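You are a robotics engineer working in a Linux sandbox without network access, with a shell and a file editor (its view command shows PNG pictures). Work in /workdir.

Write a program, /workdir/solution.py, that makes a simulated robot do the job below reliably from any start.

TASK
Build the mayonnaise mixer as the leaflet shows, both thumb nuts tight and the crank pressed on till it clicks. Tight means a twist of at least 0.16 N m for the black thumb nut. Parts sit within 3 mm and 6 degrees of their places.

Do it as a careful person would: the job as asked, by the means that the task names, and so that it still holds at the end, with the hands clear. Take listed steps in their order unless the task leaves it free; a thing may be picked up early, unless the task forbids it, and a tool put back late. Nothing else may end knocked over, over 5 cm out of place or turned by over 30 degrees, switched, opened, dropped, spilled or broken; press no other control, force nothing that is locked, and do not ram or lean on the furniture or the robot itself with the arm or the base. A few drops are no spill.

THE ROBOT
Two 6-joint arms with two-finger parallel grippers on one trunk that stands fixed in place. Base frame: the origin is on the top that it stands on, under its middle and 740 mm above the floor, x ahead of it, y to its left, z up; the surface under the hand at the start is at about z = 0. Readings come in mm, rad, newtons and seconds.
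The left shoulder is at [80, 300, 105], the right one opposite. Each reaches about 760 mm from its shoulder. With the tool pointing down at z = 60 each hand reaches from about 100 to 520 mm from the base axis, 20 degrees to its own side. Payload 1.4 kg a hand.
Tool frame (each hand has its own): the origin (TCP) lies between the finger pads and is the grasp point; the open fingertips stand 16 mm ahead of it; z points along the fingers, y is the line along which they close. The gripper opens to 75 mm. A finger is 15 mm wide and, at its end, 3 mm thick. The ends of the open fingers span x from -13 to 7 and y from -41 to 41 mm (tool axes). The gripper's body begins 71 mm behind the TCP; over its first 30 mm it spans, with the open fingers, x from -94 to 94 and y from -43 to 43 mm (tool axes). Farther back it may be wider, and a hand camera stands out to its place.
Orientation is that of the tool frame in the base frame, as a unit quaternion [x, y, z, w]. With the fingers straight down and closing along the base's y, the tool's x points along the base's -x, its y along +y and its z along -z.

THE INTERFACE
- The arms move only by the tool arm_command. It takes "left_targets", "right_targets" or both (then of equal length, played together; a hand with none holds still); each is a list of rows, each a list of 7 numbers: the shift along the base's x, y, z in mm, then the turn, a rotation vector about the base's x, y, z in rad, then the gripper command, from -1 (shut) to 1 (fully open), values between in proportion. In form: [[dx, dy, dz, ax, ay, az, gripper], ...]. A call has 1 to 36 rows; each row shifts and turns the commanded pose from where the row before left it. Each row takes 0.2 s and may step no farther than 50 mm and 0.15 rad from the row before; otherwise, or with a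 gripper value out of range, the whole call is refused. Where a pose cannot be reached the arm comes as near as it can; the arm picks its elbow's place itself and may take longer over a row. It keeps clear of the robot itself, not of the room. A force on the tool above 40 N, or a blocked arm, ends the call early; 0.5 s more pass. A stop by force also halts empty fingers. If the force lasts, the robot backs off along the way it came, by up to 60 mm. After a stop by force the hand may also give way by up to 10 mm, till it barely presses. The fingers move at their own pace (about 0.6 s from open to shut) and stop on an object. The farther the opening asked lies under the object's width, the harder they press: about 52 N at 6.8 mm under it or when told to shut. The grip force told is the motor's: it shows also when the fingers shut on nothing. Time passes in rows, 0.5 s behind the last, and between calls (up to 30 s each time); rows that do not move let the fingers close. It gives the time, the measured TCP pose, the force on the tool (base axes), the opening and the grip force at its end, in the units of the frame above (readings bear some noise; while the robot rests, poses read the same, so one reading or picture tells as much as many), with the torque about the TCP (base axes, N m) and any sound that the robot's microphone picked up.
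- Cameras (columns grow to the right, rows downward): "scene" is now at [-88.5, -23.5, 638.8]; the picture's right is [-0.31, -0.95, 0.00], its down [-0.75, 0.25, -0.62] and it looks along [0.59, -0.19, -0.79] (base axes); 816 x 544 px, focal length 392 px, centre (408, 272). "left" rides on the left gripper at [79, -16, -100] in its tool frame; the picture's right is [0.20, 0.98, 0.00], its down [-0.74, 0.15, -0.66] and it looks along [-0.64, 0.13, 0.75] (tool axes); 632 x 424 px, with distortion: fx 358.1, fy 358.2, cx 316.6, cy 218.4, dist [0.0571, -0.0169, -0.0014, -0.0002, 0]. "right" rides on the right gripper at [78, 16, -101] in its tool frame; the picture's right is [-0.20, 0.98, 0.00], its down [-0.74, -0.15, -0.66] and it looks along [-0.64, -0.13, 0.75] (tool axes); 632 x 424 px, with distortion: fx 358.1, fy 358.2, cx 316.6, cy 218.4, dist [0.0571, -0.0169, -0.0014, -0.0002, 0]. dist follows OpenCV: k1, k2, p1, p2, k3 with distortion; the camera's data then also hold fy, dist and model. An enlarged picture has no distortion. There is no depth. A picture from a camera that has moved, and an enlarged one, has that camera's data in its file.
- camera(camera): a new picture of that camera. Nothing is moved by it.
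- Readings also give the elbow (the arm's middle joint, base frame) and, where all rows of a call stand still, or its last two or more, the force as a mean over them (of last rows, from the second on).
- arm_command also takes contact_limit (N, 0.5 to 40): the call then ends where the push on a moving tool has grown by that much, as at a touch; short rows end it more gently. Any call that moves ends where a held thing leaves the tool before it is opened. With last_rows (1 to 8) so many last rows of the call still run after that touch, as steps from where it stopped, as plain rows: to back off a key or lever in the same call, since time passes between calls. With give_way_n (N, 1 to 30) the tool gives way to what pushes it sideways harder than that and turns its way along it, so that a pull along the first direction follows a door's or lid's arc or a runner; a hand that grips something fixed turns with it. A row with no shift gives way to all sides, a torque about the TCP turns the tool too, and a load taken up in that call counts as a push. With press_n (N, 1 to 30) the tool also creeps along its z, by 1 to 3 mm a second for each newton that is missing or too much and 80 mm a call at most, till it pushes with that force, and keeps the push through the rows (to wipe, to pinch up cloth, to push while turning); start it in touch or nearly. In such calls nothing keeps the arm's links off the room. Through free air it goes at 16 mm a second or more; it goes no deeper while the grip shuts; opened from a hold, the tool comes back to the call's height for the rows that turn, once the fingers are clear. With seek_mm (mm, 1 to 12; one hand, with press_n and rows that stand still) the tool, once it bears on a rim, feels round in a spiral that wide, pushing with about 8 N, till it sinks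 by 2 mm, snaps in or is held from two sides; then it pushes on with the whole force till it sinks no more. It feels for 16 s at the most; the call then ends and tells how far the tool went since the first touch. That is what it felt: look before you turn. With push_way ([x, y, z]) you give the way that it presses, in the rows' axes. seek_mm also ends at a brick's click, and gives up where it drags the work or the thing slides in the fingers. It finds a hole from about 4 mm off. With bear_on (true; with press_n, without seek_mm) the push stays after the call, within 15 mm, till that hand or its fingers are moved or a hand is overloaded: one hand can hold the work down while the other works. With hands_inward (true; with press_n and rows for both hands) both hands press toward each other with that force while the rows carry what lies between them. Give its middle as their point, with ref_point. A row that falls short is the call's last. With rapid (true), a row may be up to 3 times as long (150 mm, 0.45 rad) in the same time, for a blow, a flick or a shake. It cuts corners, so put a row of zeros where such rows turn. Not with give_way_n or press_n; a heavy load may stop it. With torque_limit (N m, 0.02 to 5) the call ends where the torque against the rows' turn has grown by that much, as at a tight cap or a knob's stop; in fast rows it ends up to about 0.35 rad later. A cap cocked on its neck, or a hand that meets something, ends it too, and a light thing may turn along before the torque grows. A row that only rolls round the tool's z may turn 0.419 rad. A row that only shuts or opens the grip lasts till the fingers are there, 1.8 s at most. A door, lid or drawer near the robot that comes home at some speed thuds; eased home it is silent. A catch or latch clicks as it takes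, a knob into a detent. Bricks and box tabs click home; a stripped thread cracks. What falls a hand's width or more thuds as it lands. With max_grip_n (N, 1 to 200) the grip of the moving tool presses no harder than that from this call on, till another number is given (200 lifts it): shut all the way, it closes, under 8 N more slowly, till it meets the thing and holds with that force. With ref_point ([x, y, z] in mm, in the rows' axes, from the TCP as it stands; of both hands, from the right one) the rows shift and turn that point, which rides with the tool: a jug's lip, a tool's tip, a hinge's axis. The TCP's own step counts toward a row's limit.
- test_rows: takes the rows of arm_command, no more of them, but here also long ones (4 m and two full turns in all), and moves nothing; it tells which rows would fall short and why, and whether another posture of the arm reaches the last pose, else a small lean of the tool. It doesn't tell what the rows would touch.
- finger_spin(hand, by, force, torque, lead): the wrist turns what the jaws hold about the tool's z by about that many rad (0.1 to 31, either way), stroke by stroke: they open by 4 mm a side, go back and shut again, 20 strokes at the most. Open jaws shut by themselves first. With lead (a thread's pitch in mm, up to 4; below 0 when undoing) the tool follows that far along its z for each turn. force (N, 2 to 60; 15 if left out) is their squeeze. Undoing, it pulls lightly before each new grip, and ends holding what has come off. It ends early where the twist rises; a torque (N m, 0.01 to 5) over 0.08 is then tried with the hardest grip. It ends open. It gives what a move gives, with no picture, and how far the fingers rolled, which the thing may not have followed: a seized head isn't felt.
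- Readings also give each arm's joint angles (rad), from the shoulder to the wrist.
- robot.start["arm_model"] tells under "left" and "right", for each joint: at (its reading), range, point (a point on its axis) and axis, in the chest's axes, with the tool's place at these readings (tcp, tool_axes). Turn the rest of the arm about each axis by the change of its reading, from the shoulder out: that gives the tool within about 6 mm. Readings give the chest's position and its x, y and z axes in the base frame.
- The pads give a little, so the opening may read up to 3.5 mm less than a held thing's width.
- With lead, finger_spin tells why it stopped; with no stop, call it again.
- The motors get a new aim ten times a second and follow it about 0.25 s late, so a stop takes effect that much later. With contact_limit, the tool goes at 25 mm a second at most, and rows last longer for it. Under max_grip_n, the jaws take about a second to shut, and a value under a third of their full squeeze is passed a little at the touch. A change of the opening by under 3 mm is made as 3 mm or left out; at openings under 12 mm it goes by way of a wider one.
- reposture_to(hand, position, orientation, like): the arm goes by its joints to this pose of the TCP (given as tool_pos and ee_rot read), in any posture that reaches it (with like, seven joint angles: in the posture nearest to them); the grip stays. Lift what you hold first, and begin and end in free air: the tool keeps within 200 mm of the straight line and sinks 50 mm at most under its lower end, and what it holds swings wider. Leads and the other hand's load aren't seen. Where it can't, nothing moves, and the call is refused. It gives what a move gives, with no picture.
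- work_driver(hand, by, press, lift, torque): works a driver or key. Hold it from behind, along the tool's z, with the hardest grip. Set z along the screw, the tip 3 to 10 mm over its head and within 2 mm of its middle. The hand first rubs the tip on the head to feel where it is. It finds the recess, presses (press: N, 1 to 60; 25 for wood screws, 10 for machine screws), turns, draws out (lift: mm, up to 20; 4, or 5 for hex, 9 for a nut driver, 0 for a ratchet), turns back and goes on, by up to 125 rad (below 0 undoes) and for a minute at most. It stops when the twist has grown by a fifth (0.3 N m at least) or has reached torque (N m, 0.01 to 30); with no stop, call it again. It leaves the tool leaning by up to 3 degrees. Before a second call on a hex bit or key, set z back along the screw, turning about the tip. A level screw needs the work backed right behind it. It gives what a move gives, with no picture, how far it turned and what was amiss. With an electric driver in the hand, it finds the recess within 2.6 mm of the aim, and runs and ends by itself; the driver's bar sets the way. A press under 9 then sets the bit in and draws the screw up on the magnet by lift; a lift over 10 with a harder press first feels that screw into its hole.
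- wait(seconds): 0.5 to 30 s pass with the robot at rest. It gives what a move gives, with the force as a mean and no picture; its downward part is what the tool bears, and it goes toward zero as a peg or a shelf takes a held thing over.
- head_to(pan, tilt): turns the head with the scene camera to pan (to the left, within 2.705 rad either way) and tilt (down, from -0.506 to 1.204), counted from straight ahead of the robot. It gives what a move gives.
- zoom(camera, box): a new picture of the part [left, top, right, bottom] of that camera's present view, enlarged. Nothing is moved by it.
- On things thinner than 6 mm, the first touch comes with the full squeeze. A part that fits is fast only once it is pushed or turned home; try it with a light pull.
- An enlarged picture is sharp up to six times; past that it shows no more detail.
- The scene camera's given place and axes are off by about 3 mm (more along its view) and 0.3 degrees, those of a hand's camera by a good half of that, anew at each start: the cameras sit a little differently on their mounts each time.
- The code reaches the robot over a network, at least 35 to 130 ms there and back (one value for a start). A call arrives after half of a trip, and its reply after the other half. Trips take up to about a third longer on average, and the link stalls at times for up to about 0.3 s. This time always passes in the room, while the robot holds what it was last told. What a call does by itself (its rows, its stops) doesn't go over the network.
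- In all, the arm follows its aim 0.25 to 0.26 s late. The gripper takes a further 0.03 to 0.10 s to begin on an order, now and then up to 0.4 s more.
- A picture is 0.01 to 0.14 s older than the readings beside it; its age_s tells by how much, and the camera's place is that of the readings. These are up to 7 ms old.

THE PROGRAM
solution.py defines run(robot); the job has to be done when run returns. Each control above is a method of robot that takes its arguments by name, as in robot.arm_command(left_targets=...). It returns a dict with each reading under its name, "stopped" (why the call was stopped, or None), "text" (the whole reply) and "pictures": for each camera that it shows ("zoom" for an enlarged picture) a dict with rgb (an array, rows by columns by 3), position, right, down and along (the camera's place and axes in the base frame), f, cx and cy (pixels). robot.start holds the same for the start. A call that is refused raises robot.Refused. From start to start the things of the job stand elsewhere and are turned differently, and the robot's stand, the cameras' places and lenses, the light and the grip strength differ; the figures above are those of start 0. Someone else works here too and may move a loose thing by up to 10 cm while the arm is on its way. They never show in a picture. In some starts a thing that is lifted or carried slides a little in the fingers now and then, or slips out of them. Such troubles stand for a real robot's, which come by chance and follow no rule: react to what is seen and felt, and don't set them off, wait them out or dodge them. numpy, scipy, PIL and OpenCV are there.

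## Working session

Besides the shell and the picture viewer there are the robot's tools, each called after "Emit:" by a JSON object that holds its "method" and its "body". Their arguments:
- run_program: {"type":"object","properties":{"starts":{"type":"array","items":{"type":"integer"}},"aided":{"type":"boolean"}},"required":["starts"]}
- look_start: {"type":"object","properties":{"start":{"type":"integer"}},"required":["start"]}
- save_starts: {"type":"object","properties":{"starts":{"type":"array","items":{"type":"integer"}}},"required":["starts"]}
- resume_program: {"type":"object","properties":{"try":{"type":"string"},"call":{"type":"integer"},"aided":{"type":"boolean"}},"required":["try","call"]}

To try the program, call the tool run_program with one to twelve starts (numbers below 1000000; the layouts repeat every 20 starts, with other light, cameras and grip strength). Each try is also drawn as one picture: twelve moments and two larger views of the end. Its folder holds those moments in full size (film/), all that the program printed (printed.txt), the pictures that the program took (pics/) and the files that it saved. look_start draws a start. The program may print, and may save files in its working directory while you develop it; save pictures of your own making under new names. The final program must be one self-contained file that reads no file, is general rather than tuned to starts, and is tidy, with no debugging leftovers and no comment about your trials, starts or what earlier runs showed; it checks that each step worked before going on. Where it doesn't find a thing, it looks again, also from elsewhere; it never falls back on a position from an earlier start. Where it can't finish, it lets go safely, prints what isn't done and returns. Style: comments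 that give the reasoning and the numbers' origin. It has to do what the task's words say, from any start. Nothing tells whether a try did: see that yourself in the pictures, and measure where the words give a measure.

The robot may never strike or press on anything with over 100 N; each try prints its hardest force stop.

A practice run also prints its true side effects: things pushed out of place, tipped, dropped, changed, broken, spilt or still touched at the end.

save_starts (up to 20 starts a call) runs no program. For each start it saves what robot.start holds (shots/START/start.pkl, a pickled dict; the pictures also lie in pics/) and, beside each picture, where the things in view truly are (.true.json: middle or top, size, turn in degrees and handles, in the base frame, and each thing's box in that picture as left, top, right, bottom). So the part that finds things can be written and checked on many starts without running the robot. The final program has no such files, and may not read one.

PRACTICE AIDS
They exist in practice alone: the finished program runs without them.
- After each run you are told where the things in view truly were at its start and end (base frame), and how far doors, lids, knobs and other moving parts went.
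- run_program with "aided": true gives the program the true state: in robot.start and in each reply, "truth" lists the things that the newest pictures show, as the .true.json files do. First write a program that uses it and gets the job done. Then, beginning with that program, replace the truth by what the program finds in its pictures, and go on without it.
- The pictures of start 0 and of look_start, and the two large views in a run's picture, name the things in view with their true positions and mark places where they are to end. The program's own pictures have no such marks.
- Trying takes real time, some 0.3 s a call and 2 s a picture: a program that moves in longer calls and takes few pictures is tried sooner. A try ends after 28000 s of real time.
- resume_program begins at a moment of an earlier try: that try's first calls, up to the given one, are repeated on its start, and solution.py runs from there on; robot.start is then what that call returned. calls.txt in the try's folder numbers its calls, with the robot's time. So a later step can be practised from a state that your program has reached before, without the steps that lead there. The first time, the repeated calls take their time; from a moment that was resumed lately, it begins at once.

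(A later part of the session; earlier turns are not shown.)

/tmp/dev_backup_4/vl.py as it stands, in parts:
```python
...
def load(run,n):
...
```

```bash
cd /workdir; cp /tmp/sol_v1.py solution.py; for s in 312 315 330 332; do echo "== $s"; grep -nE "^(DROP|OK|FAILED|free:|[a-z ]+: )|hunt " runs/035_start$s/log.txt | cut -c1-150; ls -la --time-style=full-iso runs/035_start$s/log.txt runs/035_start$s/solution.py | cut -c30-; done
```

```text
== 312
50:DROP jar: row 4 from [464. -49. 189.]
51:jar: the right arm was stopped: dropped
70:   hunt jar 4 True [474.   7.  64.] 1
142:OK jar: 
164:DROP bridge: row 12 from [ 319. -248.  257.]
166:bridge: the right arm was stopped: dropped
184:   hunt bridge 4 True [ 409. -236.   29.] 169
276:bridge: the bridge isn't where it was
287:   hunt bridge 4 True [ 445. -215.   38.] 22
359:OK bridge: 
382:DROP left beater: row 14 from [ 307. -216.  230.]
383:left beater: the right arm was stopped: dropped
393:   hunt left beater 4 True [ 524. -274.   25.] 90
539:OK left beater: 
564:DROP right beater: row 9 from [ 340. -154.  278.]
566:right beater: the right arm was stopped: dropped
576:   hunt right beater 4 True [ 263. -102.   28.] 89
714:right beater: the right beater is 3.7 mm and 0 degrees off its place
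721:OK right beater: 
744:DROP left small gear: row 19 from [ 331. -271.  200.]
746:left small gear: the right arm was stopped: dropped
759:   hunt left small gear 6 True [ 346. -319.   33.] 0
767:left small gear: the left small gear isn't where it was
777:   hunt left small gear 7 True [ 346. -319.   33.] 0
799:left small gear: the left small gear isn't where it was
845:left small gear: the left small gear isn't where it was
846:FAILED: the left small gear can't be built in
886:DROP right small gear: row 15 from [ 194. -366.  182.]
888:right small gear: the right arm was stopped: dropped
894:   hunt right small gear 2 True [ 169. -381.    8.] 0
944:OK right small gear: 
966:DROP large gear: row 9 from [ 362. -396.  220.]
968:large gear: the right arm was stopped: dropped
976:   hunt large gear 4 True [ 371. -446.   42.] 0
1025:OK large gear: 
9 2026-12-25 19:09:19.370504550 +0000 runs/035_start312/log.txt
6 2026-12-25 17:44:17.207392216 +0000 runs/035_start312/solution.py
== 315
78:OK jar: 
128:OK bridge: 
202:OK left beater: 
270:OK right beater: 
318:OK left small gear: 
365:OK right small gear: 
412:OK large gear: 
436:DROP strap: row 11 from [ 327. -257.  237.]
438:strap: the right arm was stopped: dropped
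446:   hunt strap 3 True [ 384. -260.   16.] 1
447:strap: the strap can't be taken as it lies
458:   hunt strap 8 True [ 384. -260.   16.] 1
459:strap: the strap can't be taken as it lies
465:   hunt strap 3 True [ 384. -260.   15.] 1
466:strap: the strap can't be taken as it lies
467:FAILED: the strap can't be built in
1 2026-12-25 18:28:07.102400274 +0000 runs/035_start315/log.txt
6 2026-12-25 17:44:17.951721998 +0000 runs/035_start315/solution.py
== 330
71:OK jar: 
130:OK bridge: 
151:DROP left beater: row 14 from [ 316. -211.  328.]
153:left beater: the right arm was stopped: dropped
161:   hunt left beater 4 True [ 510. -264.   26.] 89
180:left beater: the fingers didn't close on the left beater as they should
204:left beater: the fingers didn't close on the left beater as they should
224:left beater: the fingers didn't close on the left beater as they should
225:FAILED: the left beater can't be built in
247:DROP right beater: row 18 from [ 301. -253.  231.]
249:right beater: the right arm was stopped: dropped
255:   hunt right beater 3 True [ 145. -170.   15.] 87
351:OK right beater: 
374:DROP right small gear: row 6 from [ 270. -455.  126.]
376:right small gear: the right arm was stopped: dropped
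386:   hunt right small gear 4 True [ 233. -469.   20.] 0
429:OK right small gear: 
449:DROP large gear: row 22 from [ 292. -301.  228.]
451:large gear: the right arm was stopped: dropped
467:   hunt large gear 14 False [ 303. -304.  180.] 0
468:large gear: the large gear isn't to be found
474:   hunt large gear 2 True [ 199. -307.   36.] 14
526:OK large gear: 
6 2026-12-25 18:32:06.112085975 +0000 runs/035_start330/log.txt
6 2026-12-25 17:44:18.102464746 +0000 runs/035_start330/solution.py
== 332
79:OK jar: 
88:bridge: the bridge isn't where it was
102:   hunt bridge 4 True [ 496. -179.   25.] 1
155:OK bridge: 
181:DROP left beater: row 11 from [ 323. -207.  326.]
183:left beater: the right arm was stopped: dropped
212:   hunt left beater 24 False [ 281. -582.  -18.] 92
213:left beater: the left beater isn't to be found
233:   hunt left beater 17 False [ 257. -703.   57.] 121
234:left beater: the left beater isn't to be found
255:   hunt left beater 17 False [ 347. -652.   39.] 27
256:left beater: the left beater isn't to be found
257:FAILED: the left beater can't be built in
281:DROP right beater: row 5 from [ 347. -110.  268.]
283:right beater: the right arm was stopped: dropped
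312:   hunt right beater 23 False [ 574. -438.   61.] 50
313:right beater: the right beater isn't to be found
333:   hunt right beater 10 True [ 353. -174.   40.] 90
369:right beater: the right beater can't be put in as it is held
408:right beater: the right beater isn't where it was
409:FAILED: the right beater can't be built in
433:DROP large gear: row 10 from [ 323. -314.  293.]
435:large gear: the right arm was stopped: dropped
450:   hunt large gear 4 True [ 388. -370.   51.] 25
499:OK large gear: 
0 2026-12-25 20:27:17.579131768 +0000 runs/035_start332/log.txt
6 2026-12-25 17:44:16.888420227 +0000 runs/035_start332/solution.py
```

```bash
cd /workdir; sed -n 160,360p runs/035_start312/log.txt | grep -vE "^\s+(bring|trim)" | cut -c1-190; ls runs/035_start312 | head -20; head -5 runs/035_start312/calls.txt | cut -c1-300
```

```text
   opening 18.7 20 51.6
    look 22 sure 1.06 hand [-0.8  0.1 -1.4] offset [-0.5  0.5 -0.9  3.8 -0.5 -2.9] {'bridge': 1.05, 'stand': -1.0}
      part [-0.7  0.5 -2.5] [-0.2  0.6  0.4] at [ 497.6 -230.2   42.6]
DROP bridge: row 12 from [ 319. -248.  257.]
   SHORT [ 0.008  0.013  0.12   0.08   0.015 -0.013] ["right joints allow a turn about the tool's z of: [3.142, -1.222]"]
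bridge: the right arm was stopped: dropped
== bridge  call 155  t 333  real 477
      aim_here [ 0.     0.002  0.     0.    -0.002  0.   ] None
      tries [0.34, 0.47]
      tries [0.34, 0.47]
   strap 0.55 [ 574. -147.    3.] 1 True
      verdict 0 [0.74 0.79] [737, 590] [ 388. -238.   25.] 168 deep 4.0
      verdict 0 [0.4  0.42] [711, 590] [ 387. -238.   26.] 179 deep 5.7
    look 25 sure 1.07 hand [ 0.2  1.7 -0.5] offset [-0.3  0.3 -0.5  3.1 -0.5 -2.5] {'stand': 1.08}
      verdict 720 [1.04 0.6  1.08] [726, 640, 625] [ 410. -236.   29.] 169 deep 0.2
      verdict 0 [0.49 0.49 0.72] [705, 662, 620] [ 407. -236.   27.] 178 deep 0.4
      verdict 209 [0.75 0.81 0.41] [736, 589, 635] [ 388. -238.   25.] 167 deep 3.8
      verdict 0 [0.51 0.47 0.36] [716, 607, 641] [ 386. -238.   25.] 179 deep 4.6
    look 27 sure 1.10 hand [-0.3  0.   0. ] offset [-0.3  0.3 -0.5  3.3 -0.4 -2.6] {'stand': 1.12}
      verdict 1086 [1.03 0.63 1.08 1.1 ] [723, 640, 623, 643] [ 409. -236.   29.] 169 deep 0.3
      verdict 476 [0.65 0.5  0.76 0.96] [708, 656, 623, 522] [ 408. -236.   26.] 177 deep 1.3
      verdict 0 [0.74 0.8  0.46 0.51] [735, 588, 635, 661] [ 388. -238.   25.] 168 deep 3.7
      verdict 0 [0.39 0.44 0.56 0.56] [712, 590, 645, 545] [ 386. -237.   26.] 179 deep 5.4
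   hunt bridge 4 True [ 409. -236.   29.] 169
   grasp [-20. -41.   2.] [-0.07 -0.01 -1.  ] q [0.2  0.68 1.23 1.3  1.56 0.12]
      tries [0.7, 0.61, 0.49, 0.64, 0.59]
      tries [0.7, 0.61, 0.49, 0.64, 0.59]
    look 29 sure 0.70 hand [-1.6 -2.1  0.7] offset [-0.5  0.5 -0.7  4.  -0.3 -2.7] {'bridge': 1.12, 'stand': -1.0}
      part [-6.2 -2.8  0. ] [ 0.  -1.  -0.3] at [ 403.5 -239.    29.6]
    look 30 sure 1.10 hand [ 1.8 -0.4  0.4] offset [-0.6 -0.2 -0.   2.9 -0.4 -2.7] {'bridge': 1.1, 'stand': -1.0}
      part [4.7 0.5 0.2] [ 0.2 -1.5  0.1] at [ 408.5 -238.4   30.2]
   opening 19.5 20 51.8
    look 31 sure 1.11 hand [ 1.2 -0.1  0.3] offset [-0.6  0.1 -0.5  3.1 -0.3 -2.7] {'bridge': 1.05, 'stand': -1.0}
      part [ 1.  -0.1 -1.3] [-0.1  1.  -0.2] at [ 411.7 -237.5   44.6]
    look 32 sure 1.02 hand [-1.5  0.1 -1.7] offset [-0.5  0.4 -0.7  3.5 -0.3 -3. ] {'bridge': 1.05, 'stand': -1.0}
      part [-1.7 -0.5 -1.4] [-0.   0.8  0.4] at [475.8 -75.9  45.4]
    look 33 sure 1.02 hand [-1.5  0.5 -1.6] offset [-0.5  0.2 -0.1  3.3 -0.5 -3. ] {'bridge': 1.04, 'stand': -1.0}
      part [-1.7  0.4 -1.2] [-0.   0.7  0.2] at [481.1 -73.   51.9]
      tries [0.78, 0.72, 0.78, 0.76, 0.67]
      tries [0.78, 0.72, 0.78, 0.76, 0.67]
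      tries [0.6, 0.82, 0.84, 0.83, 0.58, 0.48, 0.7, 0.63, 0.83, 0.61, 0.57]
      tries [0.6, 0.82, 0.84, 0.83, 0.58, 0.48, 0.7, 0.63, 0.83, 0.61, 0.57]
    look 34 sure 0.78 hand [ 1.   0.4 -0.2] offset [-0.4  0.1  0.2  2.8 -0.2 -3.1] {'bridge': 0.84, 'stand': -1.0}
      part [ 1.4 -2.9  1. ] [-2.   2.7  4.2] at [480.9 -73.7  37.1]
== bridge again  call 221  t 531  real 1478
   grasp [ 78. -24.   4.] [-0.13  0.81 -0.57] q [ 0.09  0.74  1.27  1.23  0.61 -0.76]
      tries [0.64, 0.83, 0.89]
      tries [0.64, 0.83, 0.89]
    look 35 sure 0.89 hand [ 3.4 -3.1  3. ] offset [-0.8 -0.4 -0.1  2.   0.3 -1.9] {'bridge': 0.95, 'stand': -1.0}
      part [-4.6  1.9  1.1] [-2.7  1.5 -0.6] at [476.2 -71.9  38.1]
    look 36 sure 1.01 hand [ 0.8  1.4 -1.5] offset [-0.7  0.7 -1.4  3.2 -0.3 -2.6] {'bridge': 0.95, 'stand': -1.0}
      part [-1.7  5.5  1.3] [0.3 0.7 1.1] at [474.7 -66.1  39.1]
   opening 7.4 8 52.2
    look 37 sure 1.00 hand [ 0.5 -1.3  0.2] offset [-0.9  0.9 -2.1  3.9 -0.2 -2.9] {'bridge': 1.05, 'stand': -1.0}
      part [ 1.9 -2.1 -0. ] [-0.1  0.7 -0.7] at [473.4 -68.7  55.8]
    look 38 sure 0.86 hand [-4.9  4.  -1.1] offset [-0.7  0.4 -0.9  3.8 -0.8 -3.1] {'bridge': 0.96, 'stand': 0.84}
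      part [-5.7  4.9 -0.3] [ 0.8 -0.   0.7] at [ 455.  -214.    62.6]
    look 39 sure 0.89 hand [ 0.3  0.2 -0.6] offset [-0.7  0.5 -0.9  3.7 -0.8 -2.9] {'bridge': 1.0, 'stand': 0.79}
      part [ 0.3  0.4 -0.9] [-0.1  0.2  0. ] at [ 462.7 -213.7   70.6]
      tries [0.72, 0.72, 0.71, 0.72, 0.74]
      tries [0.72, 0.72, 0.71, 0.72, 0.74]
      tries [0.41, 0.4, 0.41, 0.42, 0.4, 0.34, 0.35, 0.4, 0.4, 0.35, 0.4]
      tries [0.41, 0.4, 0.41, 0.42, 0.4, 0.34, 0.35, 0.4, 0.4, 0.35, 0.4]
    look 40 sure 0.74 hand [0.6 0.4 0.8] offset [-0.6  0.6 -1.1  3.9 -0.9 -3.2] {'bridge': 0.42, 'stand': 0.82}
      part [-4.2  4.   0.3] [ 0.4 -0.2  0.2] at [ 427.5 -210.    26.3]
bridge: the bridge isn't where it was
== bridge  call 255  t 587  real 1549
      aim_here [ 0.     0.002  0.002 -0.004  0.002  0.002] None
   strap 0.57 [ 574. -147.    3.] 1 True
      verdict 754 [1.02 1.07] [949, 597] [ 445. -215.   38.] 22 deep 1.5
    look 43 sure 1.12 hand [-0.5  0.5 -0.1] offset [-0.3  0.6 -0.7  3.7 -0.4 -2.6] {'stand': 1.15}
      verdict 1286 [1.02 1.07 1.02] [953, 596, 1124] [ 445. -215.   38.] 22 deep 1.5
      verdict 0 [0.87 0.74 0.83] [624, 270, 699] [ 458. -215.   11.] 158 deep 10.4
    look 45 sure 1.10 hand [-0.9  2.2  0.4] offset [ 0.1  0.5 -0.7  3.5 -0.3 -2.5] {'stand': 1.14}
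      verdict 1833 [1.03 1.06 1.02 1.03] [951, 601, 1126, 1128] [ 445. -215.   38.] 22 deep 1.4
      verdict 0 [0.87 0.76 0.82 0.83] [627, 269, 698, 704] [ 458. -215.   11.] 158 deep 10.3
   hunt bridge 4 True [ 445. -215.   38.] 22
   grasp [-19. -42.  27.] [-0.01  0.1  -0.99] q [ 0.23  0.55  1.36  1.21  1.47 -0.04]
      tries [0.41, 0.94]
      tries [0.41, 0.94]
    look 47 sure 0.94 hand [ 1.5 -4.1  1.7] offset [-1.   0.4 -0.9  3.6 -1.3 -2.8] {'bridge': 1.01, 'stand': -1.0}
      part [-3.8 -0.2 -0.9] [ 0.9  1.2 -0.9] at [ 441.3 -215.7   36.9]
    look 48 sure 1.04 hand [ 1.9 -0.9 -1.3] offset [-0.6  0.5 -0.9  3.2  0.  -2.7] {'bridge': 1.04, 'stand': 1.15}
      part [4.2 0.  1.1] [-1.1 -0.9  0.6] at [ 445.2 -215.4   37.9]
   opening 18.7 20 52.4
    look 49 sure 1.14 hand [0.9 0.6 0.4] offset [-0.7  0.6 -1.2  3.2 -0.2 -2.6] {'bridge': 1.02, 'stand': 1.37}
      part [ 0.3  0.5 -1.8] [-0.2  0.2 -0.4] at [ 444.5 -215.4   53.9]
      watcher [ 0.3  0.1 -0.1]
    look 50 sure 1.02 hand [-2.3  0.7 -0.5] offset [-0.4  0.2 -0.8  3.3 -0.4 -2.8] {'bridge': 1.11, 'stand': 1.1}
      part [-2.   1.  -0.9] [0.2 0.2 0.4] at [ 284.1 -253.9  213.5]
== bridge carried  call 311  t 770  real 2099
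      watcher [0.1 0.  0.1]
    look 51 sure 1.07 hand [-0.1  1.2 -1.1] offset [-0.2  0.3 -0.6  3.2 -0.5 -2.8] {'bridge': 1.1, 'stand': 1.12}
      part [-0.2  1.3 -1.1] [0.1 0.  0.1] at [ 291.7 -252.3  203.7]
    lined up? [-0.  -2.   1.4] [-0.7 -0.2 -0.1]
      watcher [0.  0.1 0. ]
    look 52 sure 1.06 hand [-0.2 -0.2  0.2] offset [-0.3  0.3 -0.7  3.3 -0.5 -2.9] {'bridge': 1.12, 'stand': 1.11}
      part [-0.2 -0.2  0.1] [-0. -0. -0.] at [ 290.7 -254.6  204.3]
    lined up? [1.  0.3 0.7] [-0.2 -0.2  0.1]
      lower 48.1 [-0.4  0.1] [0.6, 0.4, 0.7]
      lower 44.6 [-0.2 -0.3] [1.0, 1.3, 0.5]
      lower 37.9 [-0.1  0.3] [1.4, 1.5, -0.1]
      lower 29.2 [-0.1  0.3] [1.2, 0.5, 0.3]
      lower 20.6 [0.1 0.4] [1.1, 0.7, -0.1]
      lower 11.2 [ 0.  -0.1] [0.7, 1.6, 0.5]
      lower 4.2 [0.1 0.3] [0.9, 1.6, 0.1]
      lower 0.2 [0.4 0.4] [-0.2, 2.7, 2.4]
      lower 0.2 [ 0.3 -0.2] [-1.3, 2.9, 4.7]
      lower -0.4 [0.3 0. ] [-1.8, 2.4, 4.7]
      watcher [ 0.5  0.4 -0.9]
    look 53 sure 1.04 hand [ 0.3 -0.4 -0.1] offset [-0.4  0.1 -0.5  3.1 -0.4 -2.9] {'bridge': 1.11, 'stand': 1.11}
      part [ 0.2 -1.3  0.4] [-0.5  1.2 -0.4] at [ 291.9 -254.6  153.9]
   seated [ 0.3  -0.54 -0.06 -0.    0.   -0.  ] [0.61 0.  ]
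OK bridge: 
== left beater  call 350  t 816  real 2168
calls.pkl
calls.txt
film
film.png
log.txt
looks
pics
printed.txt
solution.py
truth.pkl
1 7.0 s arm_command
2 8.2 s head_to
3 8.3 s camera
4 8.3 s zoom
5 8.4 s zoom
```

```bash
cd /workdir; sed -n 378,725p runs/035_start312/log.txt | grep -vE "^\s+(bring|trim|tries|watcher|verdict|lower|lined)" | cut -c1-150 | awk '{ if ($1=="look") next; print }'; grep -n -i -E "thud|sound|click" runs/035_start312/log.txt runs/035_start312/calls.txt | head; python - <<'EOF'
import pickle
c=pickle.load(open('/workdir/runs/035_start312/calls.pkl','rb'))
print(type(c),len(c)); print(str(c[5])[:600])
EOF
```

```text
   opening 6.6 8 52.2
      part [-0.8  0.1 -0.3] [ 0.3  0.1 -0.3] at [354.8 -75.4  91.4]
DROP left beater: row 14 from [ 307. -216.  230.]
left beater: the right arm was stopped: dropped
== left beater  call 365  t 840  real 2189
      aim_here [ 0.     0.    -0.002  0.    -0.001 -0.001] None
   strap 0.63 [ 574. -151.    3.] 1 True
   strap 0.57 [ 574. -147.    3.] 1 True
   left beater 0.99 [ 519. -272.   30.] 90 True
   hunt left beater 4 True [ 524. -274.   25.] 90
   grasp [ 5.  8. 79.] [ 0.35  0.36 -0.86] q [ 0.    0.57  1.46  0.72  1.2  -0.75]
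      part [1.7 0.4 0.2] [2.1 2.3 0.7] at [ 525.2 -273.2   25.1]
      part [0.8 0.6 0.5] [-2.2 -1.5 -0. ] at [ 525.9 -272.6   24.9]
   opening 4.7 6 51.4
      part [-1.5 -0.1 -0. ] [-1.3  0.1  0. ] at [ 524.9 -273.5   39.5]
      part [-4.7 -2.9  1.7] [-0.9  1.1  2.4] at [452.4 -78.5  49.5]
      part [1.  1.7 0.5] [ 1.1 -0.4 -0.4] at [463.  -72.8  45.2]
      part [-2.  -3.3  0.2] [-0.6  2.3 -3.2] at [463.9 -75.7  29.8]
== left beater again  call 436  t 1049  real 2856
   grasp [  2.   9. 127.] [ 0.38 -0.33 -0.87] q [ 0.9   0.87  1.08  1.22  2.09 -1.07]
      part [ 4.4  0.1 -0.8] [-1.5 -0.8 -1. ] at [469.3 -75.1  27.1]
      part [-1.2 -1.6 -0.7] [-0.3  3.   0.1] at [468.  -76.7  27.5]
   opening 6.6 8 51.6
      part [ 1.9  0.1 -1. ] [ 1.2 -0.9  0. ] at [471.9 -76.2  47.5]
      part [-4.  -0.4  0.5] [-0.6 -0.6 -1.8] at [ 295.2 -217.7  227.8]
== left beater carried  call 454  t 1078  real 2895
      part [ 2.3 -1.4  1. ] [-0.1 -0.3 -0.3] at [ 303.5 -217.2  214. ]
      part [-0.1 -0.9 -0.2] [-0.2 -0.5  0.1] at [ 301.2 -215.8  216.5]
      part [-0.8  1.2 -2.6] [-0.1  0.5 -0.1] at [ 302.7 -214.   113.5]
      part [-1.1 -0.3 -0.4] [ 0.1  0.2 -0.2] at [ 302.3 -215.5  119.2]
      part [ 1.  -0.2  0.8] [-0.1 -0.1 -0.1] at [ 303.4 -215.6  118.1]
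      part [ 2.  -1.5 -1.2] [-0.4 -0.9  1. ] at [ 302.9 -216.2  102.7]
   seated [ 1.73 -1.06 -0.8   0.02 -0.02 -2.67] [1.25 0.02]
OK left beater: 
== right beater  call 510  t 1143  real 3006
   grasp [ -4.  -4. 131.] [ 0.32  0.36 -0.88] q [ 0.94  0.06  1.73  0.86  1.61 -0.  ]
      part [0.5 2.  0. ] [1.2 0.2 8. ] at [291.3  -5.3  75.5]
      part [-1.2  3.  -0.1] [1.3 0.8 8.1] at [291.   -3.8  75.4]
   opening 6.6 8 51.8
      part [ 0.4 -0.  -0.1] [-0.3  0.2  1.6] at [291.3  -3.8 126.2]
DROP right beater: row 9 from [ 340. -154.  278.]
   SHORT [-0.288 -0.097  0.237  0.105  0.066  0.104] ["right joints allow a turn about the tool's z of: [2.269, -2.094]"]
right beater: the right arm was stopped: dropped
== right beater  call 527  t 1170  real 3037
      aim_here [ 0.002  0.     0.    -0.002 -0.002 -0.002] None
   strap 0.55 [ 575. -151.    3.] 1 True
   right beater 0.82 [ 262. -100.   30.] 89 True
   hunt right beater 4 True [ 263. -102.   28.] 89
   grasp [  7.   7. 127.] [ 0.64  0.43 -0.64] q [ 1.6  -0.35  2.86  0.06  2.29 -1.25]
      part [-0.8 -1.  -0.9] [ 1.3 -1.  -0.7] at [ 262.  -101.9   26.9]
      part [ 0.2  0.5 -0.4] [-0.8  0.1 -0.1] at [ 262.3 -101.3   26.3]
   opening 6.6 8 51.6
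      part [ 0.9  0.1 -1.4] [-1.3 -0.8 -1.2] at [ 263.7 -100.6   40.2]
      part [ 0.3 -0.2  1. ] [ 0.6 -1.9  5. ] at [ 300.1 -254.1  231. ]
== right beater carried  call 582  t 1355  real 3437
      part [-1.1  0.8  2.3] [ 0.2  0.4 -0. ] at [ 301.1 -253.2  217.4]
      part [ 2.1 -1.5 -1.4] [-0.1 -0.6  0.1] at [ 303.8 -254.1  212.5]
      part [-0.4 -0.9 -0.4] [-0.3 -0.  -0. ] at [ 301.7 -254.   216.7]
      part [-1.3  3.6  3.3] [-0.9 -0.8 -0.2] at [ 299.8 -249.6  119.1]
      part [-0.3  1.   0.2] [-0.1 -0.8 -0.4] at [ 300.2 -250.7  116.6]
      part [-0.1  0.8  0.5] [-0.1 -0.6 -0.3] at [ 301.5 -251.6  118.4]
      part [ 2.8 -1.3 -1.6] [0.2 0.4 0.6] at [ 304.7 -253.9  102.5]
   seated [ 2.91 -1.4  -1.07 -0.02  0.01 -2.5 ] [3.73 0.01]
right beater: the right beater is 3.7 mm and 0 degrees off its place
== right beater  call 666  t 1463  real 3631
      aim_here [-0.002 -0.002  0.     0.     0.    -0.002] None
   strap 0.57 [ 575. -151.    3.] 1 True
      part [-0.6  0.2  0.3] [ 0.1  0.2 -0. ] at [ 302.1 -253.   102.9]
OK right beater: 
== left small gear  call 687  t 1488  real 3660
   grasp [-1.  2. 27.] [ 0.16 -0.2  -0.97] q [-0.8   0.09  2.06  0.73  1.6   0.1 ]
<class 'list'> 523
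{'t': 61.2, 'n': 1, 'aim': array([-0.47664193, -0.26503646,  1.66323273,  1.38266615,  1.66076516,
       -1.40938852]), 'read': array([-0.478, -0.248,  1.649,  1.401,  1.648, -1.396]), 'lags': array([[-0.007     , -0.02089998, -0.01745513, -0.02116693, -0.01445274,
        -0.01469426],
       [ 0.00517903,  0.02      ,  0.01711637,  0.01983468,  0.01488258,
         0.0145    ]]), 'F': [1.3, -1.1, 1.7], 'M': [0.04, 0.06, -0.01], 'opening': 13.7, 'T': array([[-5.87173969e-01, -7.76200412e-01,  2.29651150e-01,
         2.61471148e+02],
       [-8.09410668e-01,  5.59856039e-01, -1.77244427e-01,
```

```bash
cd /workdir; sed -n 744,890p runs/035_start312/log.txt | grep -vE "^\s+(trim|watcher|lower|lined)" | awk '!seen[$0]++' | cut -c1-170
```

```text
DROP left small gear: row 19 from [ 331. -271.  200.]
   SHORT [ 0.253 -0.092  0.111 -0.044  0.018 -0.022] ["right joints allow a turn about the tool's z of: [2.094, -2.269]"]
left small gear: the right arm was stopped: dropped
== left small gear  call 700  t 1512  real 3685
      aim_here [-0.001  0.     0.    -0.002 -0.001  0.002] None
    look 106 sure 1.10 hand [ 3.9 -2.8 -0. ] offset [-0.6  0.7 -0.6  3.2 -0.5 -2.6] {'stand': 0.95}
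    look 108 sure 1.09 hand [-0.   3.6  1.1] offset [ 0.2  0.4 -0.5  2.9 -0.4 -2.6] {'stand': 1.08}
      verdict 317 [0.85 0.83 1.09] [233, 299, 316] [ 346. -319.   34.] 3 deep -1.8
      verdict 370 [0.87 0.84 1.14] [247, 299, 305] [ 346. -320.   33.] 0 deep -0.9
    look 110 sure 0.99 hand [-1.1 -0.5  0.8] offset [-0.5  0.8 -0.2  3.4 -1.1 -4.2] {'stand': 1.01}
      verdict 334 [0.86 0.85 1.11 0.44] [231, 301, 315, 131] [ 346. -319.   34.] 3 deep -1.7
      verdict 363 [0.87 0.83 1.12 0.43] [244, 300, 305, 132] [ 346. -319.   33.] 0 deep -1.1
    look 112 sure 1.01 hand [-1.1 -1.7 -0.3] offset [-1.1  1.  -0.3  3.6 -0.9 -4.3] {'stand': 1.03}
      verdict 319 [0.84 0.84 1.08 0.43 0.44] [238, 301, 312, 132, 138] [ 346. -319.   34.] 2 deep -1.7
      verdict 361 [0.85 0.84 1.12 0.42 0.46] [244, 301, 305, 132, 143] [ 346. -319.   33.] 0 deep -1.2
   hunt left small gear 6 True [ 346. -319.   33.] 0
   grasp [-1. -1. 26.] [-0.13 -0.03 -0.99] q [-0.02  0.35  1.73  1.19  1.6  -0.26]
      tries [0.5, 1.1]
      tries [0.0, 0.0, 0.0, 0.0, 0.0, 0.0, 0.0, 0.0, 0.0, 0.0, 0.0]
    look 114 sure 1.10 hand [4.  4.7 4.2] offset [-0.4 -0.  -0.4  2.7 -0.8 -2.4] {'left small gear': -1.0, 'stand': -1.0}
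      part [0. 0. 0.] [ 0. -0.  0.] at [ 346.1 -319.3   32.9]
left small gear: the left small gear isn't where it was
== left small gear  call 748  t 1731  real 4023
      aim_here [-0.001 -0.002 -0.001  0.003 -0.002  0.   ] None
    look 117 sure 1.01 hand [-1.1 -0.7 -1.7] offset [-0.6  0.3 -0.3  3.  -0.9 -2.7] {'stand': 1.09}
    look 119 sure 1.00 hand [-0.1  2.1 -0.1] offset [-0.4  0.6 -0.2  3.3 -1.  -3.7] {'stand': 1.03}
    look 121 sure 1.02 hand [-1.   0.5 -0.6] offset [-0.7  0.7  0.   3.6 -0.9 -4.2] {'stand': 1.04}
    look 123 sure 0.95 hand [ 0.5 -2.   2.8] offset [-0.8  0.7 -0.3  3.4 -1.3 -2.8] {'stand': -1.0}
    look 125 sure 1.08 hand [0.8 2.2 3.2] offset [-0.   0.3 -0.3  2.9 -0.5 -2.1] {'stand': 1.06}
      verdict 475 [0.8  0.87 1.01 0.36 0.35 1.1 ] [237, 302, 354, 122, 131, 311] [ 346. -319.   34.] 2 deep -1.8
      verdict 532 [0.76 0.87 1.03 0.38 0.32 1.13] [244, 303, 353, 125, 132, 304] [ 346. -319.   33.] 0 deep -1.2
   hunt left small gear 7 True [ 346. -319.   33.] 0
   grasp [ 2. -1. 27.] [-0.24  0.11 -0.96] q [-0.16  0.48  1.6   1.33  1.5   0.25]
    look 127 sure 0.89 hand [ 2.1 -0.8  1.2] offset [-0.1 -0.2 -0.3  2.4 -0.5 -2.5] {'left small gear': 1.11, 'stand': 1.07}
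      part [-0.2 -0.   0. ] [-0.1 -0.2  0.1] at [ 345.6 -319.1   33. ]
      bring [-3.3  0.4 -1.3] [-0.2  1.1 -0.1]
      bring [0.3 1.2 0.7] [ 0.1 -0.3  0.2]
      bring [ -5.2   3.8 -21.4] [ 0.1 -0.3  0.2]
      bring [ 0.1 -0.2  0.8] [-0.2 -0.3  0.1]
    look 128 sure 0.90 hand [-0.5 -1.5 -1.3] offset [-0.4  0.1 -0.3  2.5 -0.6 -2.6] {'left small gear': 0.88, 'stand': 0.93}
      part [0.  0.2 0. ] [ 0.  -0.3  0.3] at [ 345.6 -318.9   33.1]
      bring [0.4 1.5 2.2] [-0.3 -0.9  0.7]
      bring [ -4.8   3.9 -19.1] [-0.3 -0.9  0.7]
      bring [ 0.7 -0.3 -0.3] [-0.1 -0.2  0.2]
   opening 20.7 22 52.2
      tries [0.27, 0.23, 0.31, 0.34, 0.28, 0.23, 0.33, 0.28, 0.23, 0.39, 0.35]
    look 129 sure 0.98 hand [-0.5  0.5  0.3] offset [-0.4  0.1 -0.3  2.7 -0.7 -2.7] {'left small gear': -1.0, 'stand': 1.33}
      part [-0.7 -0.   0.4] [ 0.5 -0.1 -1. ] at [ 347.8 -318.4   50.6]
== left small gear  call 804  t 1984  real 4490
      aim_here [ 0.     0.001  0.002 -0.003  0.     0.   ] None
      tries [0.45, 0.44, 0.39, 0.29, 0.47, 0.39, 0.43, 0.28, 0.39, 0.31, 0.48]
    look 130 sure 1.00 hand [0.4 0.1 1. ] offset [-0.3  0.  -0.5  2.8 -0.7 -2.6] {'left small gear': 0.48, 'stand': 1.34}
      part [4.8 3.4 2.5] [-6.7  3.9 14.7] at [ 353.1 -313.4   52.5]
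    look 131 sure 1.05 hand [ 0.   1.5 -0.7] offset [-0.1  0.  -0.4  2.7 -0.9 -2.8] {'left small gear': -1.0, 'stand': -1.0}
      part [ 0.   1.5 -0.7] [ 0.2 -0.   0.3] at [ 345.4 -317.6   52.3]
      bring [ 0.2 -1.3 -1.2] [-0.2 -0.3 -0.2]
    look 132 sure 1.06 hand [-0.  -0.1  0.2] offset [-0.1 -0.  -0.4  2.7 -0.9 -2.8] {'left small gear': -1.0, 'stand': -1.0}
      part [-0.  -0.1  0.2] [ 0. -0.  0.] at [ 345.4 -317.7   52.4]
      bring [  0.2  -1.3 -15.4] [-0.2 -0.3 -0.2]
      bring [ 0.6 -0.4  2.1] [-0.1 -0.4 -0.1]
      bring [-0.1  0.3  1.1] [ 0.1 -0.1 -0.1]
   grasp [ 2. -1. 27.] [-0.24  0.11 -0.97] q [-0.16  0.47  1.6   1.32  1.5   0.25]
      tries [0.84, 0.96]
    look 134 sure 0.96 hand [ 1.  -3.  -0.6] offset [-0.5  0.1 -0.5  2.5 -0.6 -2.5] {'left small gear': 1.12, 'stand': 0.93}
      part [-0.1 -0.1 -0. ] [-0.1 -0.  -0.1] at [ 345.9 -319.5   33. ]
      bring [-0.9  2.5  1.4] [-0.1 -0.4  0.8]
      bring [ 0.3  0.1 -0.2] [-0.1 -0.2  0.1]
      bring [ -5.2   2.5 -22.4] [-0.1 -0.2  0.1]
      bring [ 0.4 -0.8  0.1] [-0.  -0.1  0.1]
      tries [0.63, 0.64, 0.64, 0.63, 0.56, 0.64, 0.52, 0.59, 0.64, 0.49, 0.55]
    look 135 sure 0.91 hand [-0.3  0.6 -0.1] offset [-0.4  0.3 -0.7  2.8 -0.6 -2.6] {'left small gear': 0.64, 'stand': 1.34}
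      part [-0.1  0.5 -0. ] [-0.   0.  -0.5] at [ 345.8 -319.    33. ]
      bring [ 0.5 -1.   0.2] [-0.2 -0.4 -0.6]
      bring [ -4.6   1.4 -21.1] [-0.2 -0.4 -0.6]
      bring [ 1.1 -0.6 -0.1] [ 0.  -0.3 -0.1]
   opening 20.7 22 52.0
    look 136 sure 0.97 hand [-1.2  0.   1.9] offset [-0.5  0.3 -1.   3.4 -0.8 -3. ] {'left small gear': -1.0, 'stand': -1.0}
      part [-1.3  0.1  2. ] [0.2 0.2 0.3] at [ 344.9 -318.6   52.7]
FAILED: the left small gear can't be built in
      aim_here [ 0.     0.     0.    -0.001  0.    -0.001] None
    look 137 sure 0.98 hand [ 0.6  0.3 -0.3] offset [-0.4  0.2 -0.9  3.2 -0.8 -2.8] {'left small gear': -1.0, 'stand': -1.0}
      part [ 0.6  0.3 -0.4] [-0.1 -0.1 -0.2] at [ 345.7 -318.4   52.2]
    look 138 sure 0.97 hand [-0.   0.5 -0.4] offset [-0.4  0.2 -0.8  3.1 -0.9 -2.8] {'left small gear': -1.0, 'stand': -1.0}
      part [-0.   0.5 -0.4] [ 0.1 -0.  -0. ] at [ 345.8 -318.5   54.6]
      bring [ 0.  -0.5 -3.6] [-0.1  0.1 -0.1]
      bring [ 1.  -0.7  1.4] [-0.1 -0.1 -0.1]
    look 139 sure 1.16 hand [-0.3 -0.   1. ] offset [-0.4  0.1 -0.8  3.3 -0.9 -2.7] {'left small gear': -1.0, 'stand': -1.0}
      part [-0.3 -0.   1. ] [ 0.  -0.  -0.1] at [ 344.6 -318.3   50.6]
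      bring [  1.2  -0.6 -13.7] [-0.1 -0.  -0. ]
      bring [ 0.7 -0.6  0.9] [-0.1 -0.3 -0. ]
== right small gear  call 852  t 2063  real 4611
   grasp [-1.  1. 26.] [ 0.07 -0.11 -0.99] q [-0.57 -0.06  2.21  0.88  1.63  0.46]
    look 140 sure 0.92 hand [-2.1  0.6 -1.8] offset [-0.7 -0.2 -0.2  3.  -1.1 -3. ] {'right small gear': 1.03, 'stand': 0.94}
      part [-0.6 -0.   0.1] [ 0.  -0.1  0.1] at [ 266.2 -414.    19.5]
      bring [ 0.2 -2.4  1.5] [-0.3 -0.2  0.1]
      bring [  1.7  -5.  -21.3] [-0.3 -0.2  0.1]
      bring [-0.5 -1.3  0.4] [-0.3  0.1 -0.2]
    look 141 sure 0.98 hand [1.4 2.2 0.2] offset [-0.  -0.2 -0.2  3.1 -1.  -2.5] {'right small gear': 1.06, 'stand': 0.9}
      part [0.1 0.  0.1] [-0.  -0.1  0. ] at [ 266.3 -413.9   19.6]
      bring [-1.8 -3.5  0.3] [-0.2 -0.  -0.4]
      bring [-0.   0.7  1. ] [ 0.1 -0.2 -0.2]
      bring [  1.5  -1.8 -20.8] [ 0.1 -0.2 -0.2]
      bring [ 0.1 -1.   0. ] [-0.   0.1 -0.2]
   opening 20.3 22 52.3
    look 142 sure 0.95 hand [-0.7 -0.1 -1.3] offset [-0.2 -0.1 -0.   3.  -1.1 -2.7] {'right small gear': 0.95, 'stand': 0.94}
      part [-0.6  0.  -1.5] [ 0.4 -0.  -0.6] at [ 264.  -412.3   35.3]
DROP right small gear: row 15 from [ 194. -366.  182.]
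   SHORT [ 0.782  0.445 -0.342 -0.07  -0.07  -0.614] ["right joints allow a turn about the tool's z of: [1.571, -2.618]"]
right small gear: the right arm was stopped: dropped
== right small gear  call 865  t 2090  real 4639
      aim_here [-0.002 -0.001  0.001  0.     0.004  0.   ] None
```

```bash
cd /workdir; sed -n 150,226p runs/035_start330/log.txt | grep -vE "^\s+(trim|watcher|lower|lined)" | awk '!seen[$0]++' | cut -c1-170; echo; sed -n 449,476p runs/035_start330/log.txt | cut -c1-150
```

```text
      part [-0.9  0.2 -0.7] [0.1 0.1 1.1] at [350.5 -53.4  96.9]
DROP left beater: row 14 from [ 316. -211.  328.]
   SHORT [-0.005 -0.096  0.438 -0.149  0.019  0.008] ["right joints allow a turn about the tool's z of: [2.094, -2.269]"]
left beater: the right arm was stopped: dropped
== left beater  call 129  t 211  real 278
      aim_here [ 0.001  0.002  0.     0.002 -0.002  0.   ] None
   left beater 1.08 [ 507. -263.   31.] 92 True
    look 21 sure 1.00 hand [ 1.7 -5.   2.5] offset [-0.3 -0.3  0.2 -0.3  0.4 -1.3] {'stand': 1.08}
      verdict 650 [1.02 0.79 1.04] [567, 329, 621] [ 510. -264.   26.] 89 deep 1.2
    look 23 sure 1.17 hand [ 0.6  2.8 -0.6] offset [ 0.1  0.3 -0.4  0.1  0.8 -0.8] {'stand': 1.25}
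      verdict 1003 [1.02 0.78 1.05 1.06] [566, 329, 621, 703] [ 510. -264.   26.] 89 deep 1.2
   hunt left beater 4 True [ 510. -264.   26.] 89
   grasp [ -3.  10. 101.] [ 0.44 -0.13 -0.89] q [ 0.18  0.67  1.31  0.73  1.78 -0.17]
    look 25 sure 1.12 hand [ 0.3 -1.2  1.4] offset [-0.  -0.3  0.4 -0.7  0.7 -1.4] {'left beater': 1.11, 'stand': -1.0}
      part [ 2.4 -1.7  0.8] [-0.3  1.3 -0.2] at [ 512.6 -266.    24.9]
      bring [ 5.  -0.3 -2.4] [-0.3  1.3 -0.7]
      bring [ 0.2 -0.4  0.2] [ 0.2 -0.2 -0.1]
      bring [  9.8  -3.6 -20.5] [ 0.2 -0.2 -0.1]
      bring [-0.7 -0.6 -2.6] [ 0.1  0.  -0.1]
    look 26 sure 1.14 hand [ 0.2  0.1 -0.5] offset [-0.  -0.1  0.1 -0.4  0.6 -1.3] {'left beater': 1.13, 'stand': -1.0}
      part [-0.  -0.3  0.6] [-0.   0.2 -0. ] at [ 512.5 -266.3   25.3]
      bring [-0.8 -1.  -1.8] [-0.   0.1 -0. ]
      bring [  8.2  -3.9 -21.6] [-0.   0.1 -0. ]
      bring [-0.9  0.2 -1.5] [ 0.   0.1 -0. ]
      bring [-1.2  0.2 -0.4] [-0.   0.2 -0. ]
   opening 35.5 33 53.7
left beater: the fingers didn't close on the left beater as they should
== left beater  call 179  t 390  real 766
      aim_here [ 0.002 -0.002  0.     0.     0.003  0.   ] None
   grasp [ -3.  10. 101.] [ 0.41 -0.16 -0.9 ] q [ 0.18  0.72  1.24  0.78  1.8  -0.16]
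    look 28 sure 1.11 hand [-0.3  0.1  0.2] offset [-0.1  0.1 -0.3 -0.   0.5 -1.2] {'left beater': 1.09, 'stand': -1.0}
      part [-0.5  1.   0.2] [ 1.1 -0.1 -0.1] at [ 512.1 -264.4   25.6]
      bring [1.  1.5 2.8] [ 1.1 -0.7  0.3]
      bring [ 10.6  -1.8 -17.8] [ 1.1 -0.7  0.3]
      bring [0.8 0.3 1.1] [ 0.1 -0.5  0. ]
    look 29 sure 1.17 hand [0.6 0.3 0.8] offset [ 0.   0.1 -0.4  0.   0.6 -1.2] {'left beater': 1.16, 'stand': -1.0}
      part [-0.3 -2.   0.3] [-0.  -0.1 -0.1] at [ 511.8 -266.5   26. ]
      bring [-0.1 -2.2  0.7] [ 0.3 -0.4 -0.1]
      bring [  9.   -5.3 -19.1] [ 0.3 -0.4 -0.1]
      bring [ 2.  -0.8 -0.6] [ 0.1 -0.3 -0.1]
   opening 35.5 33 53.8
== left beater  call 211  t 436  real 814
      aim_here [ 0.    -0.002  0.     0.    -0.001  0.002] None
   grasp [ -3.  10. 101.] [ 0.42 -0.16 -0.9 ] q [ 0.18  0.71  1.24  0.78  1.8  -0.17]
    look 31 sure 1.13 hand [-0.4 -0.3  0.2] offset [-0.1  0.  -0.5  0.2  0.5 -1.1] {'left beater': 1.11, 'stand': -1.0}
      part [0.1 1.1 0. ] [ 1.2  0.2 -0.1] at [ 513.6 -264.7   25.8]
      bring [ 1.4  1.7 -0.1] [ 1.2 -0.   0.3]
      bring [ 10.9  -1.5 -20.8] [ 1.2 -0.   0.3]
      bring [ 0.4 -0.1  0.5] [-0.1  0.   0.1]
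    look 32 sure 1.17 hand [0.3 0.1 0.2] offset [ 0.  -0.  -0.4  0.1  0.7 -1.1] {'left beater': 1.16, 'stand': -1.0}
      part [-0.3 -1.9  0.3] [-0.1 -0.1 -0.2] at [ 513.4 -266.8   26.1]
      bring [-0.1 -2.3  0.6] [ 0.1  0.1 -0.1]
      bring [  9.   -5.4 -19.2] [ 0.1  0.1 -0.1]
      bring [ 1.6 -0.4 -0.5] [ 0.1 -0.3 -0.2]
   opening 35.5 33 54.1
FAILED: the left beater can't be built in
      aim_here [ 0.002 -0.001  0.     0.002 -0.002  0.   ] None

DROP large gear: row 22 from [ 292. -301.  228.]
   SHORT [-0.    -0.024  0.098 -0.103 -0.017 -0.014] ["right joints allow a turn about the tool's z of: [2.269, -2.269]"]
large gear: the right arm was stopped: dropped
== large gear  call 450  t 945  real 2026
      aim_here [0.    0.    0.    0.001 0.002 0.   ] None
   large gear 0.57 [ 205. -309.   29.] 0 True
    look 69 sure 0.99 hand [-1.4 -0.9 -1.3] offset [-0.6 -0.3  0.1  0.2 -0.1 -1.5] {'stand': 1.15}
    look 71 sure 1.09 hand [ 0.4 -0.8  1. ] offset [-0.6  0.  -0.5  0.5  0.1 -1.7] {'stand': 1.06}
    look 73 sure 1.09 hand [ 3.4  4.8 -1.3] offset [ 0.1  0.2 -0.5  0.3  0.2 -1.1] {'stand': 1.09}
    look 75 sure 0.93 hand [-2.   0.3 -0.6] offset [-0.2 -0.3 -0.1  0.1 -0.2 -1. ] {'stand': -1.0}
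    look 77 sure 1.03 hand [1.1 1.6 0.3] offset [ 0.2 -0.5  0.3 -0.2  0.3 -0.7] {'stand': 1.06}
    look 79 sure 1.10 hand [ 1.   0.8 -0.6] offset [ 0.6  0.3 -0.   0.1  1.4 -0.5] {'stand': 1.16}
    look 81 sure 1.07 hand [-0.8 -1.6  8.7] offset [ 0.1 -0.6  0.  -0.2  0.6 -1.2] {'stand': 1.1}
    look 83 sure 1.03 hand [ 0.1 -0.2 -4.1] offset [-0.   0.1 -0.7  0.5  0.  -1. ] {'stand': -1.0}
    look 85 sure 1.10 hand [ 1.6  0.6 -1.5] offset [ 0.2  1.  -1.5  0.9  1.1 -0.8] {'stand': 1.12}
    look 87 sure 1.11 hand [ 0.9 -2.7  0.6] offset [-0.2  0.1 -0.3  0.   1.  -1.2] {'stand': -1.0}
    look 89 sure 1.23 hand [-1.8  2.8  1.4] offset [ 0.2  0.2 -0.8  0.4  1.  -1. ] {'stand': -1.0}
    look 91 sure 1.14 hand [ 1.  -2.2 -0.8] offset [-0.1 -0.1 -0.2  0.3  0.6 -1.3] {'stand': -1.0}
   hunt large gear 14 False [ 303. -304.  180.] 0
large gear: the large gear isn't to be found
== large gear  call 530  t 1214  real 2560
      aim_here [-0.002 -0.001  0.     0.     0.     0.   ] None
   large gear 0.57 [ 205. -309.   29.] 0 True
      verdict 448 [1.05 0.87] [560, 519] [ 199. -307.   36.] 14 deep -0.3
      verdict 0 [0.33 0.24] [521, 434] [ 200. -307.   29.] 0 deep 2.0
   hunt large gear 2 True [ 199. -307.   36.] 14
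   grasp [-5. -1. 44.] [ 0.08  0.5  -0.86] q [-0.75 -0.08  2.39  1.15  1.13  0.4 ]
    look 95 sure 1.05 hand [ 2.9 -2.   0.2] offset [ 0.1  0.1 -0.8  0.   0.4 -1.1] {'large gear': 1.04, 'stand': 1.12}
```

```bash
cd /workdir/dev; python vl.py 035_start312 127,128,129,130,131,136 3 620 >/dev/null 2>&1; python - <<'EOF'
import pickle,numpy as np
tr=pickle.load(open('/workdir/runs/035_start312/truth.pkl','rb'))
last={}
for n in sorted(tr):
    for i,x in enumerate(tr[n]):
        if 'bridge' in x['name'] or 'beater' in x['name']:
            k=x['name']+(str(round(x['centre'][1]/38)) if 'beater' in x['name'] else '')
            c=np.array(x['centre'],float)
            if n>660 and (k not in last or abs(c-last[k]).max()>0.9): print(n,k,c)
            last[k]=c
EOF
```

```text
661 wire beater-6 [ 304. -216.  104.]
661 wire beater-7 [ 305. -254.  104.]
920 wire beater-7 [ 304. -254.  104.]
921 wire beater-6 [ 305. -216.  104.]
921 wire beater-7 [ 305. -254.  104.]
925 wire beater-6 [ 304. -216.  104.]
925 wire beater-7 [ 304. -254.  104.]
```

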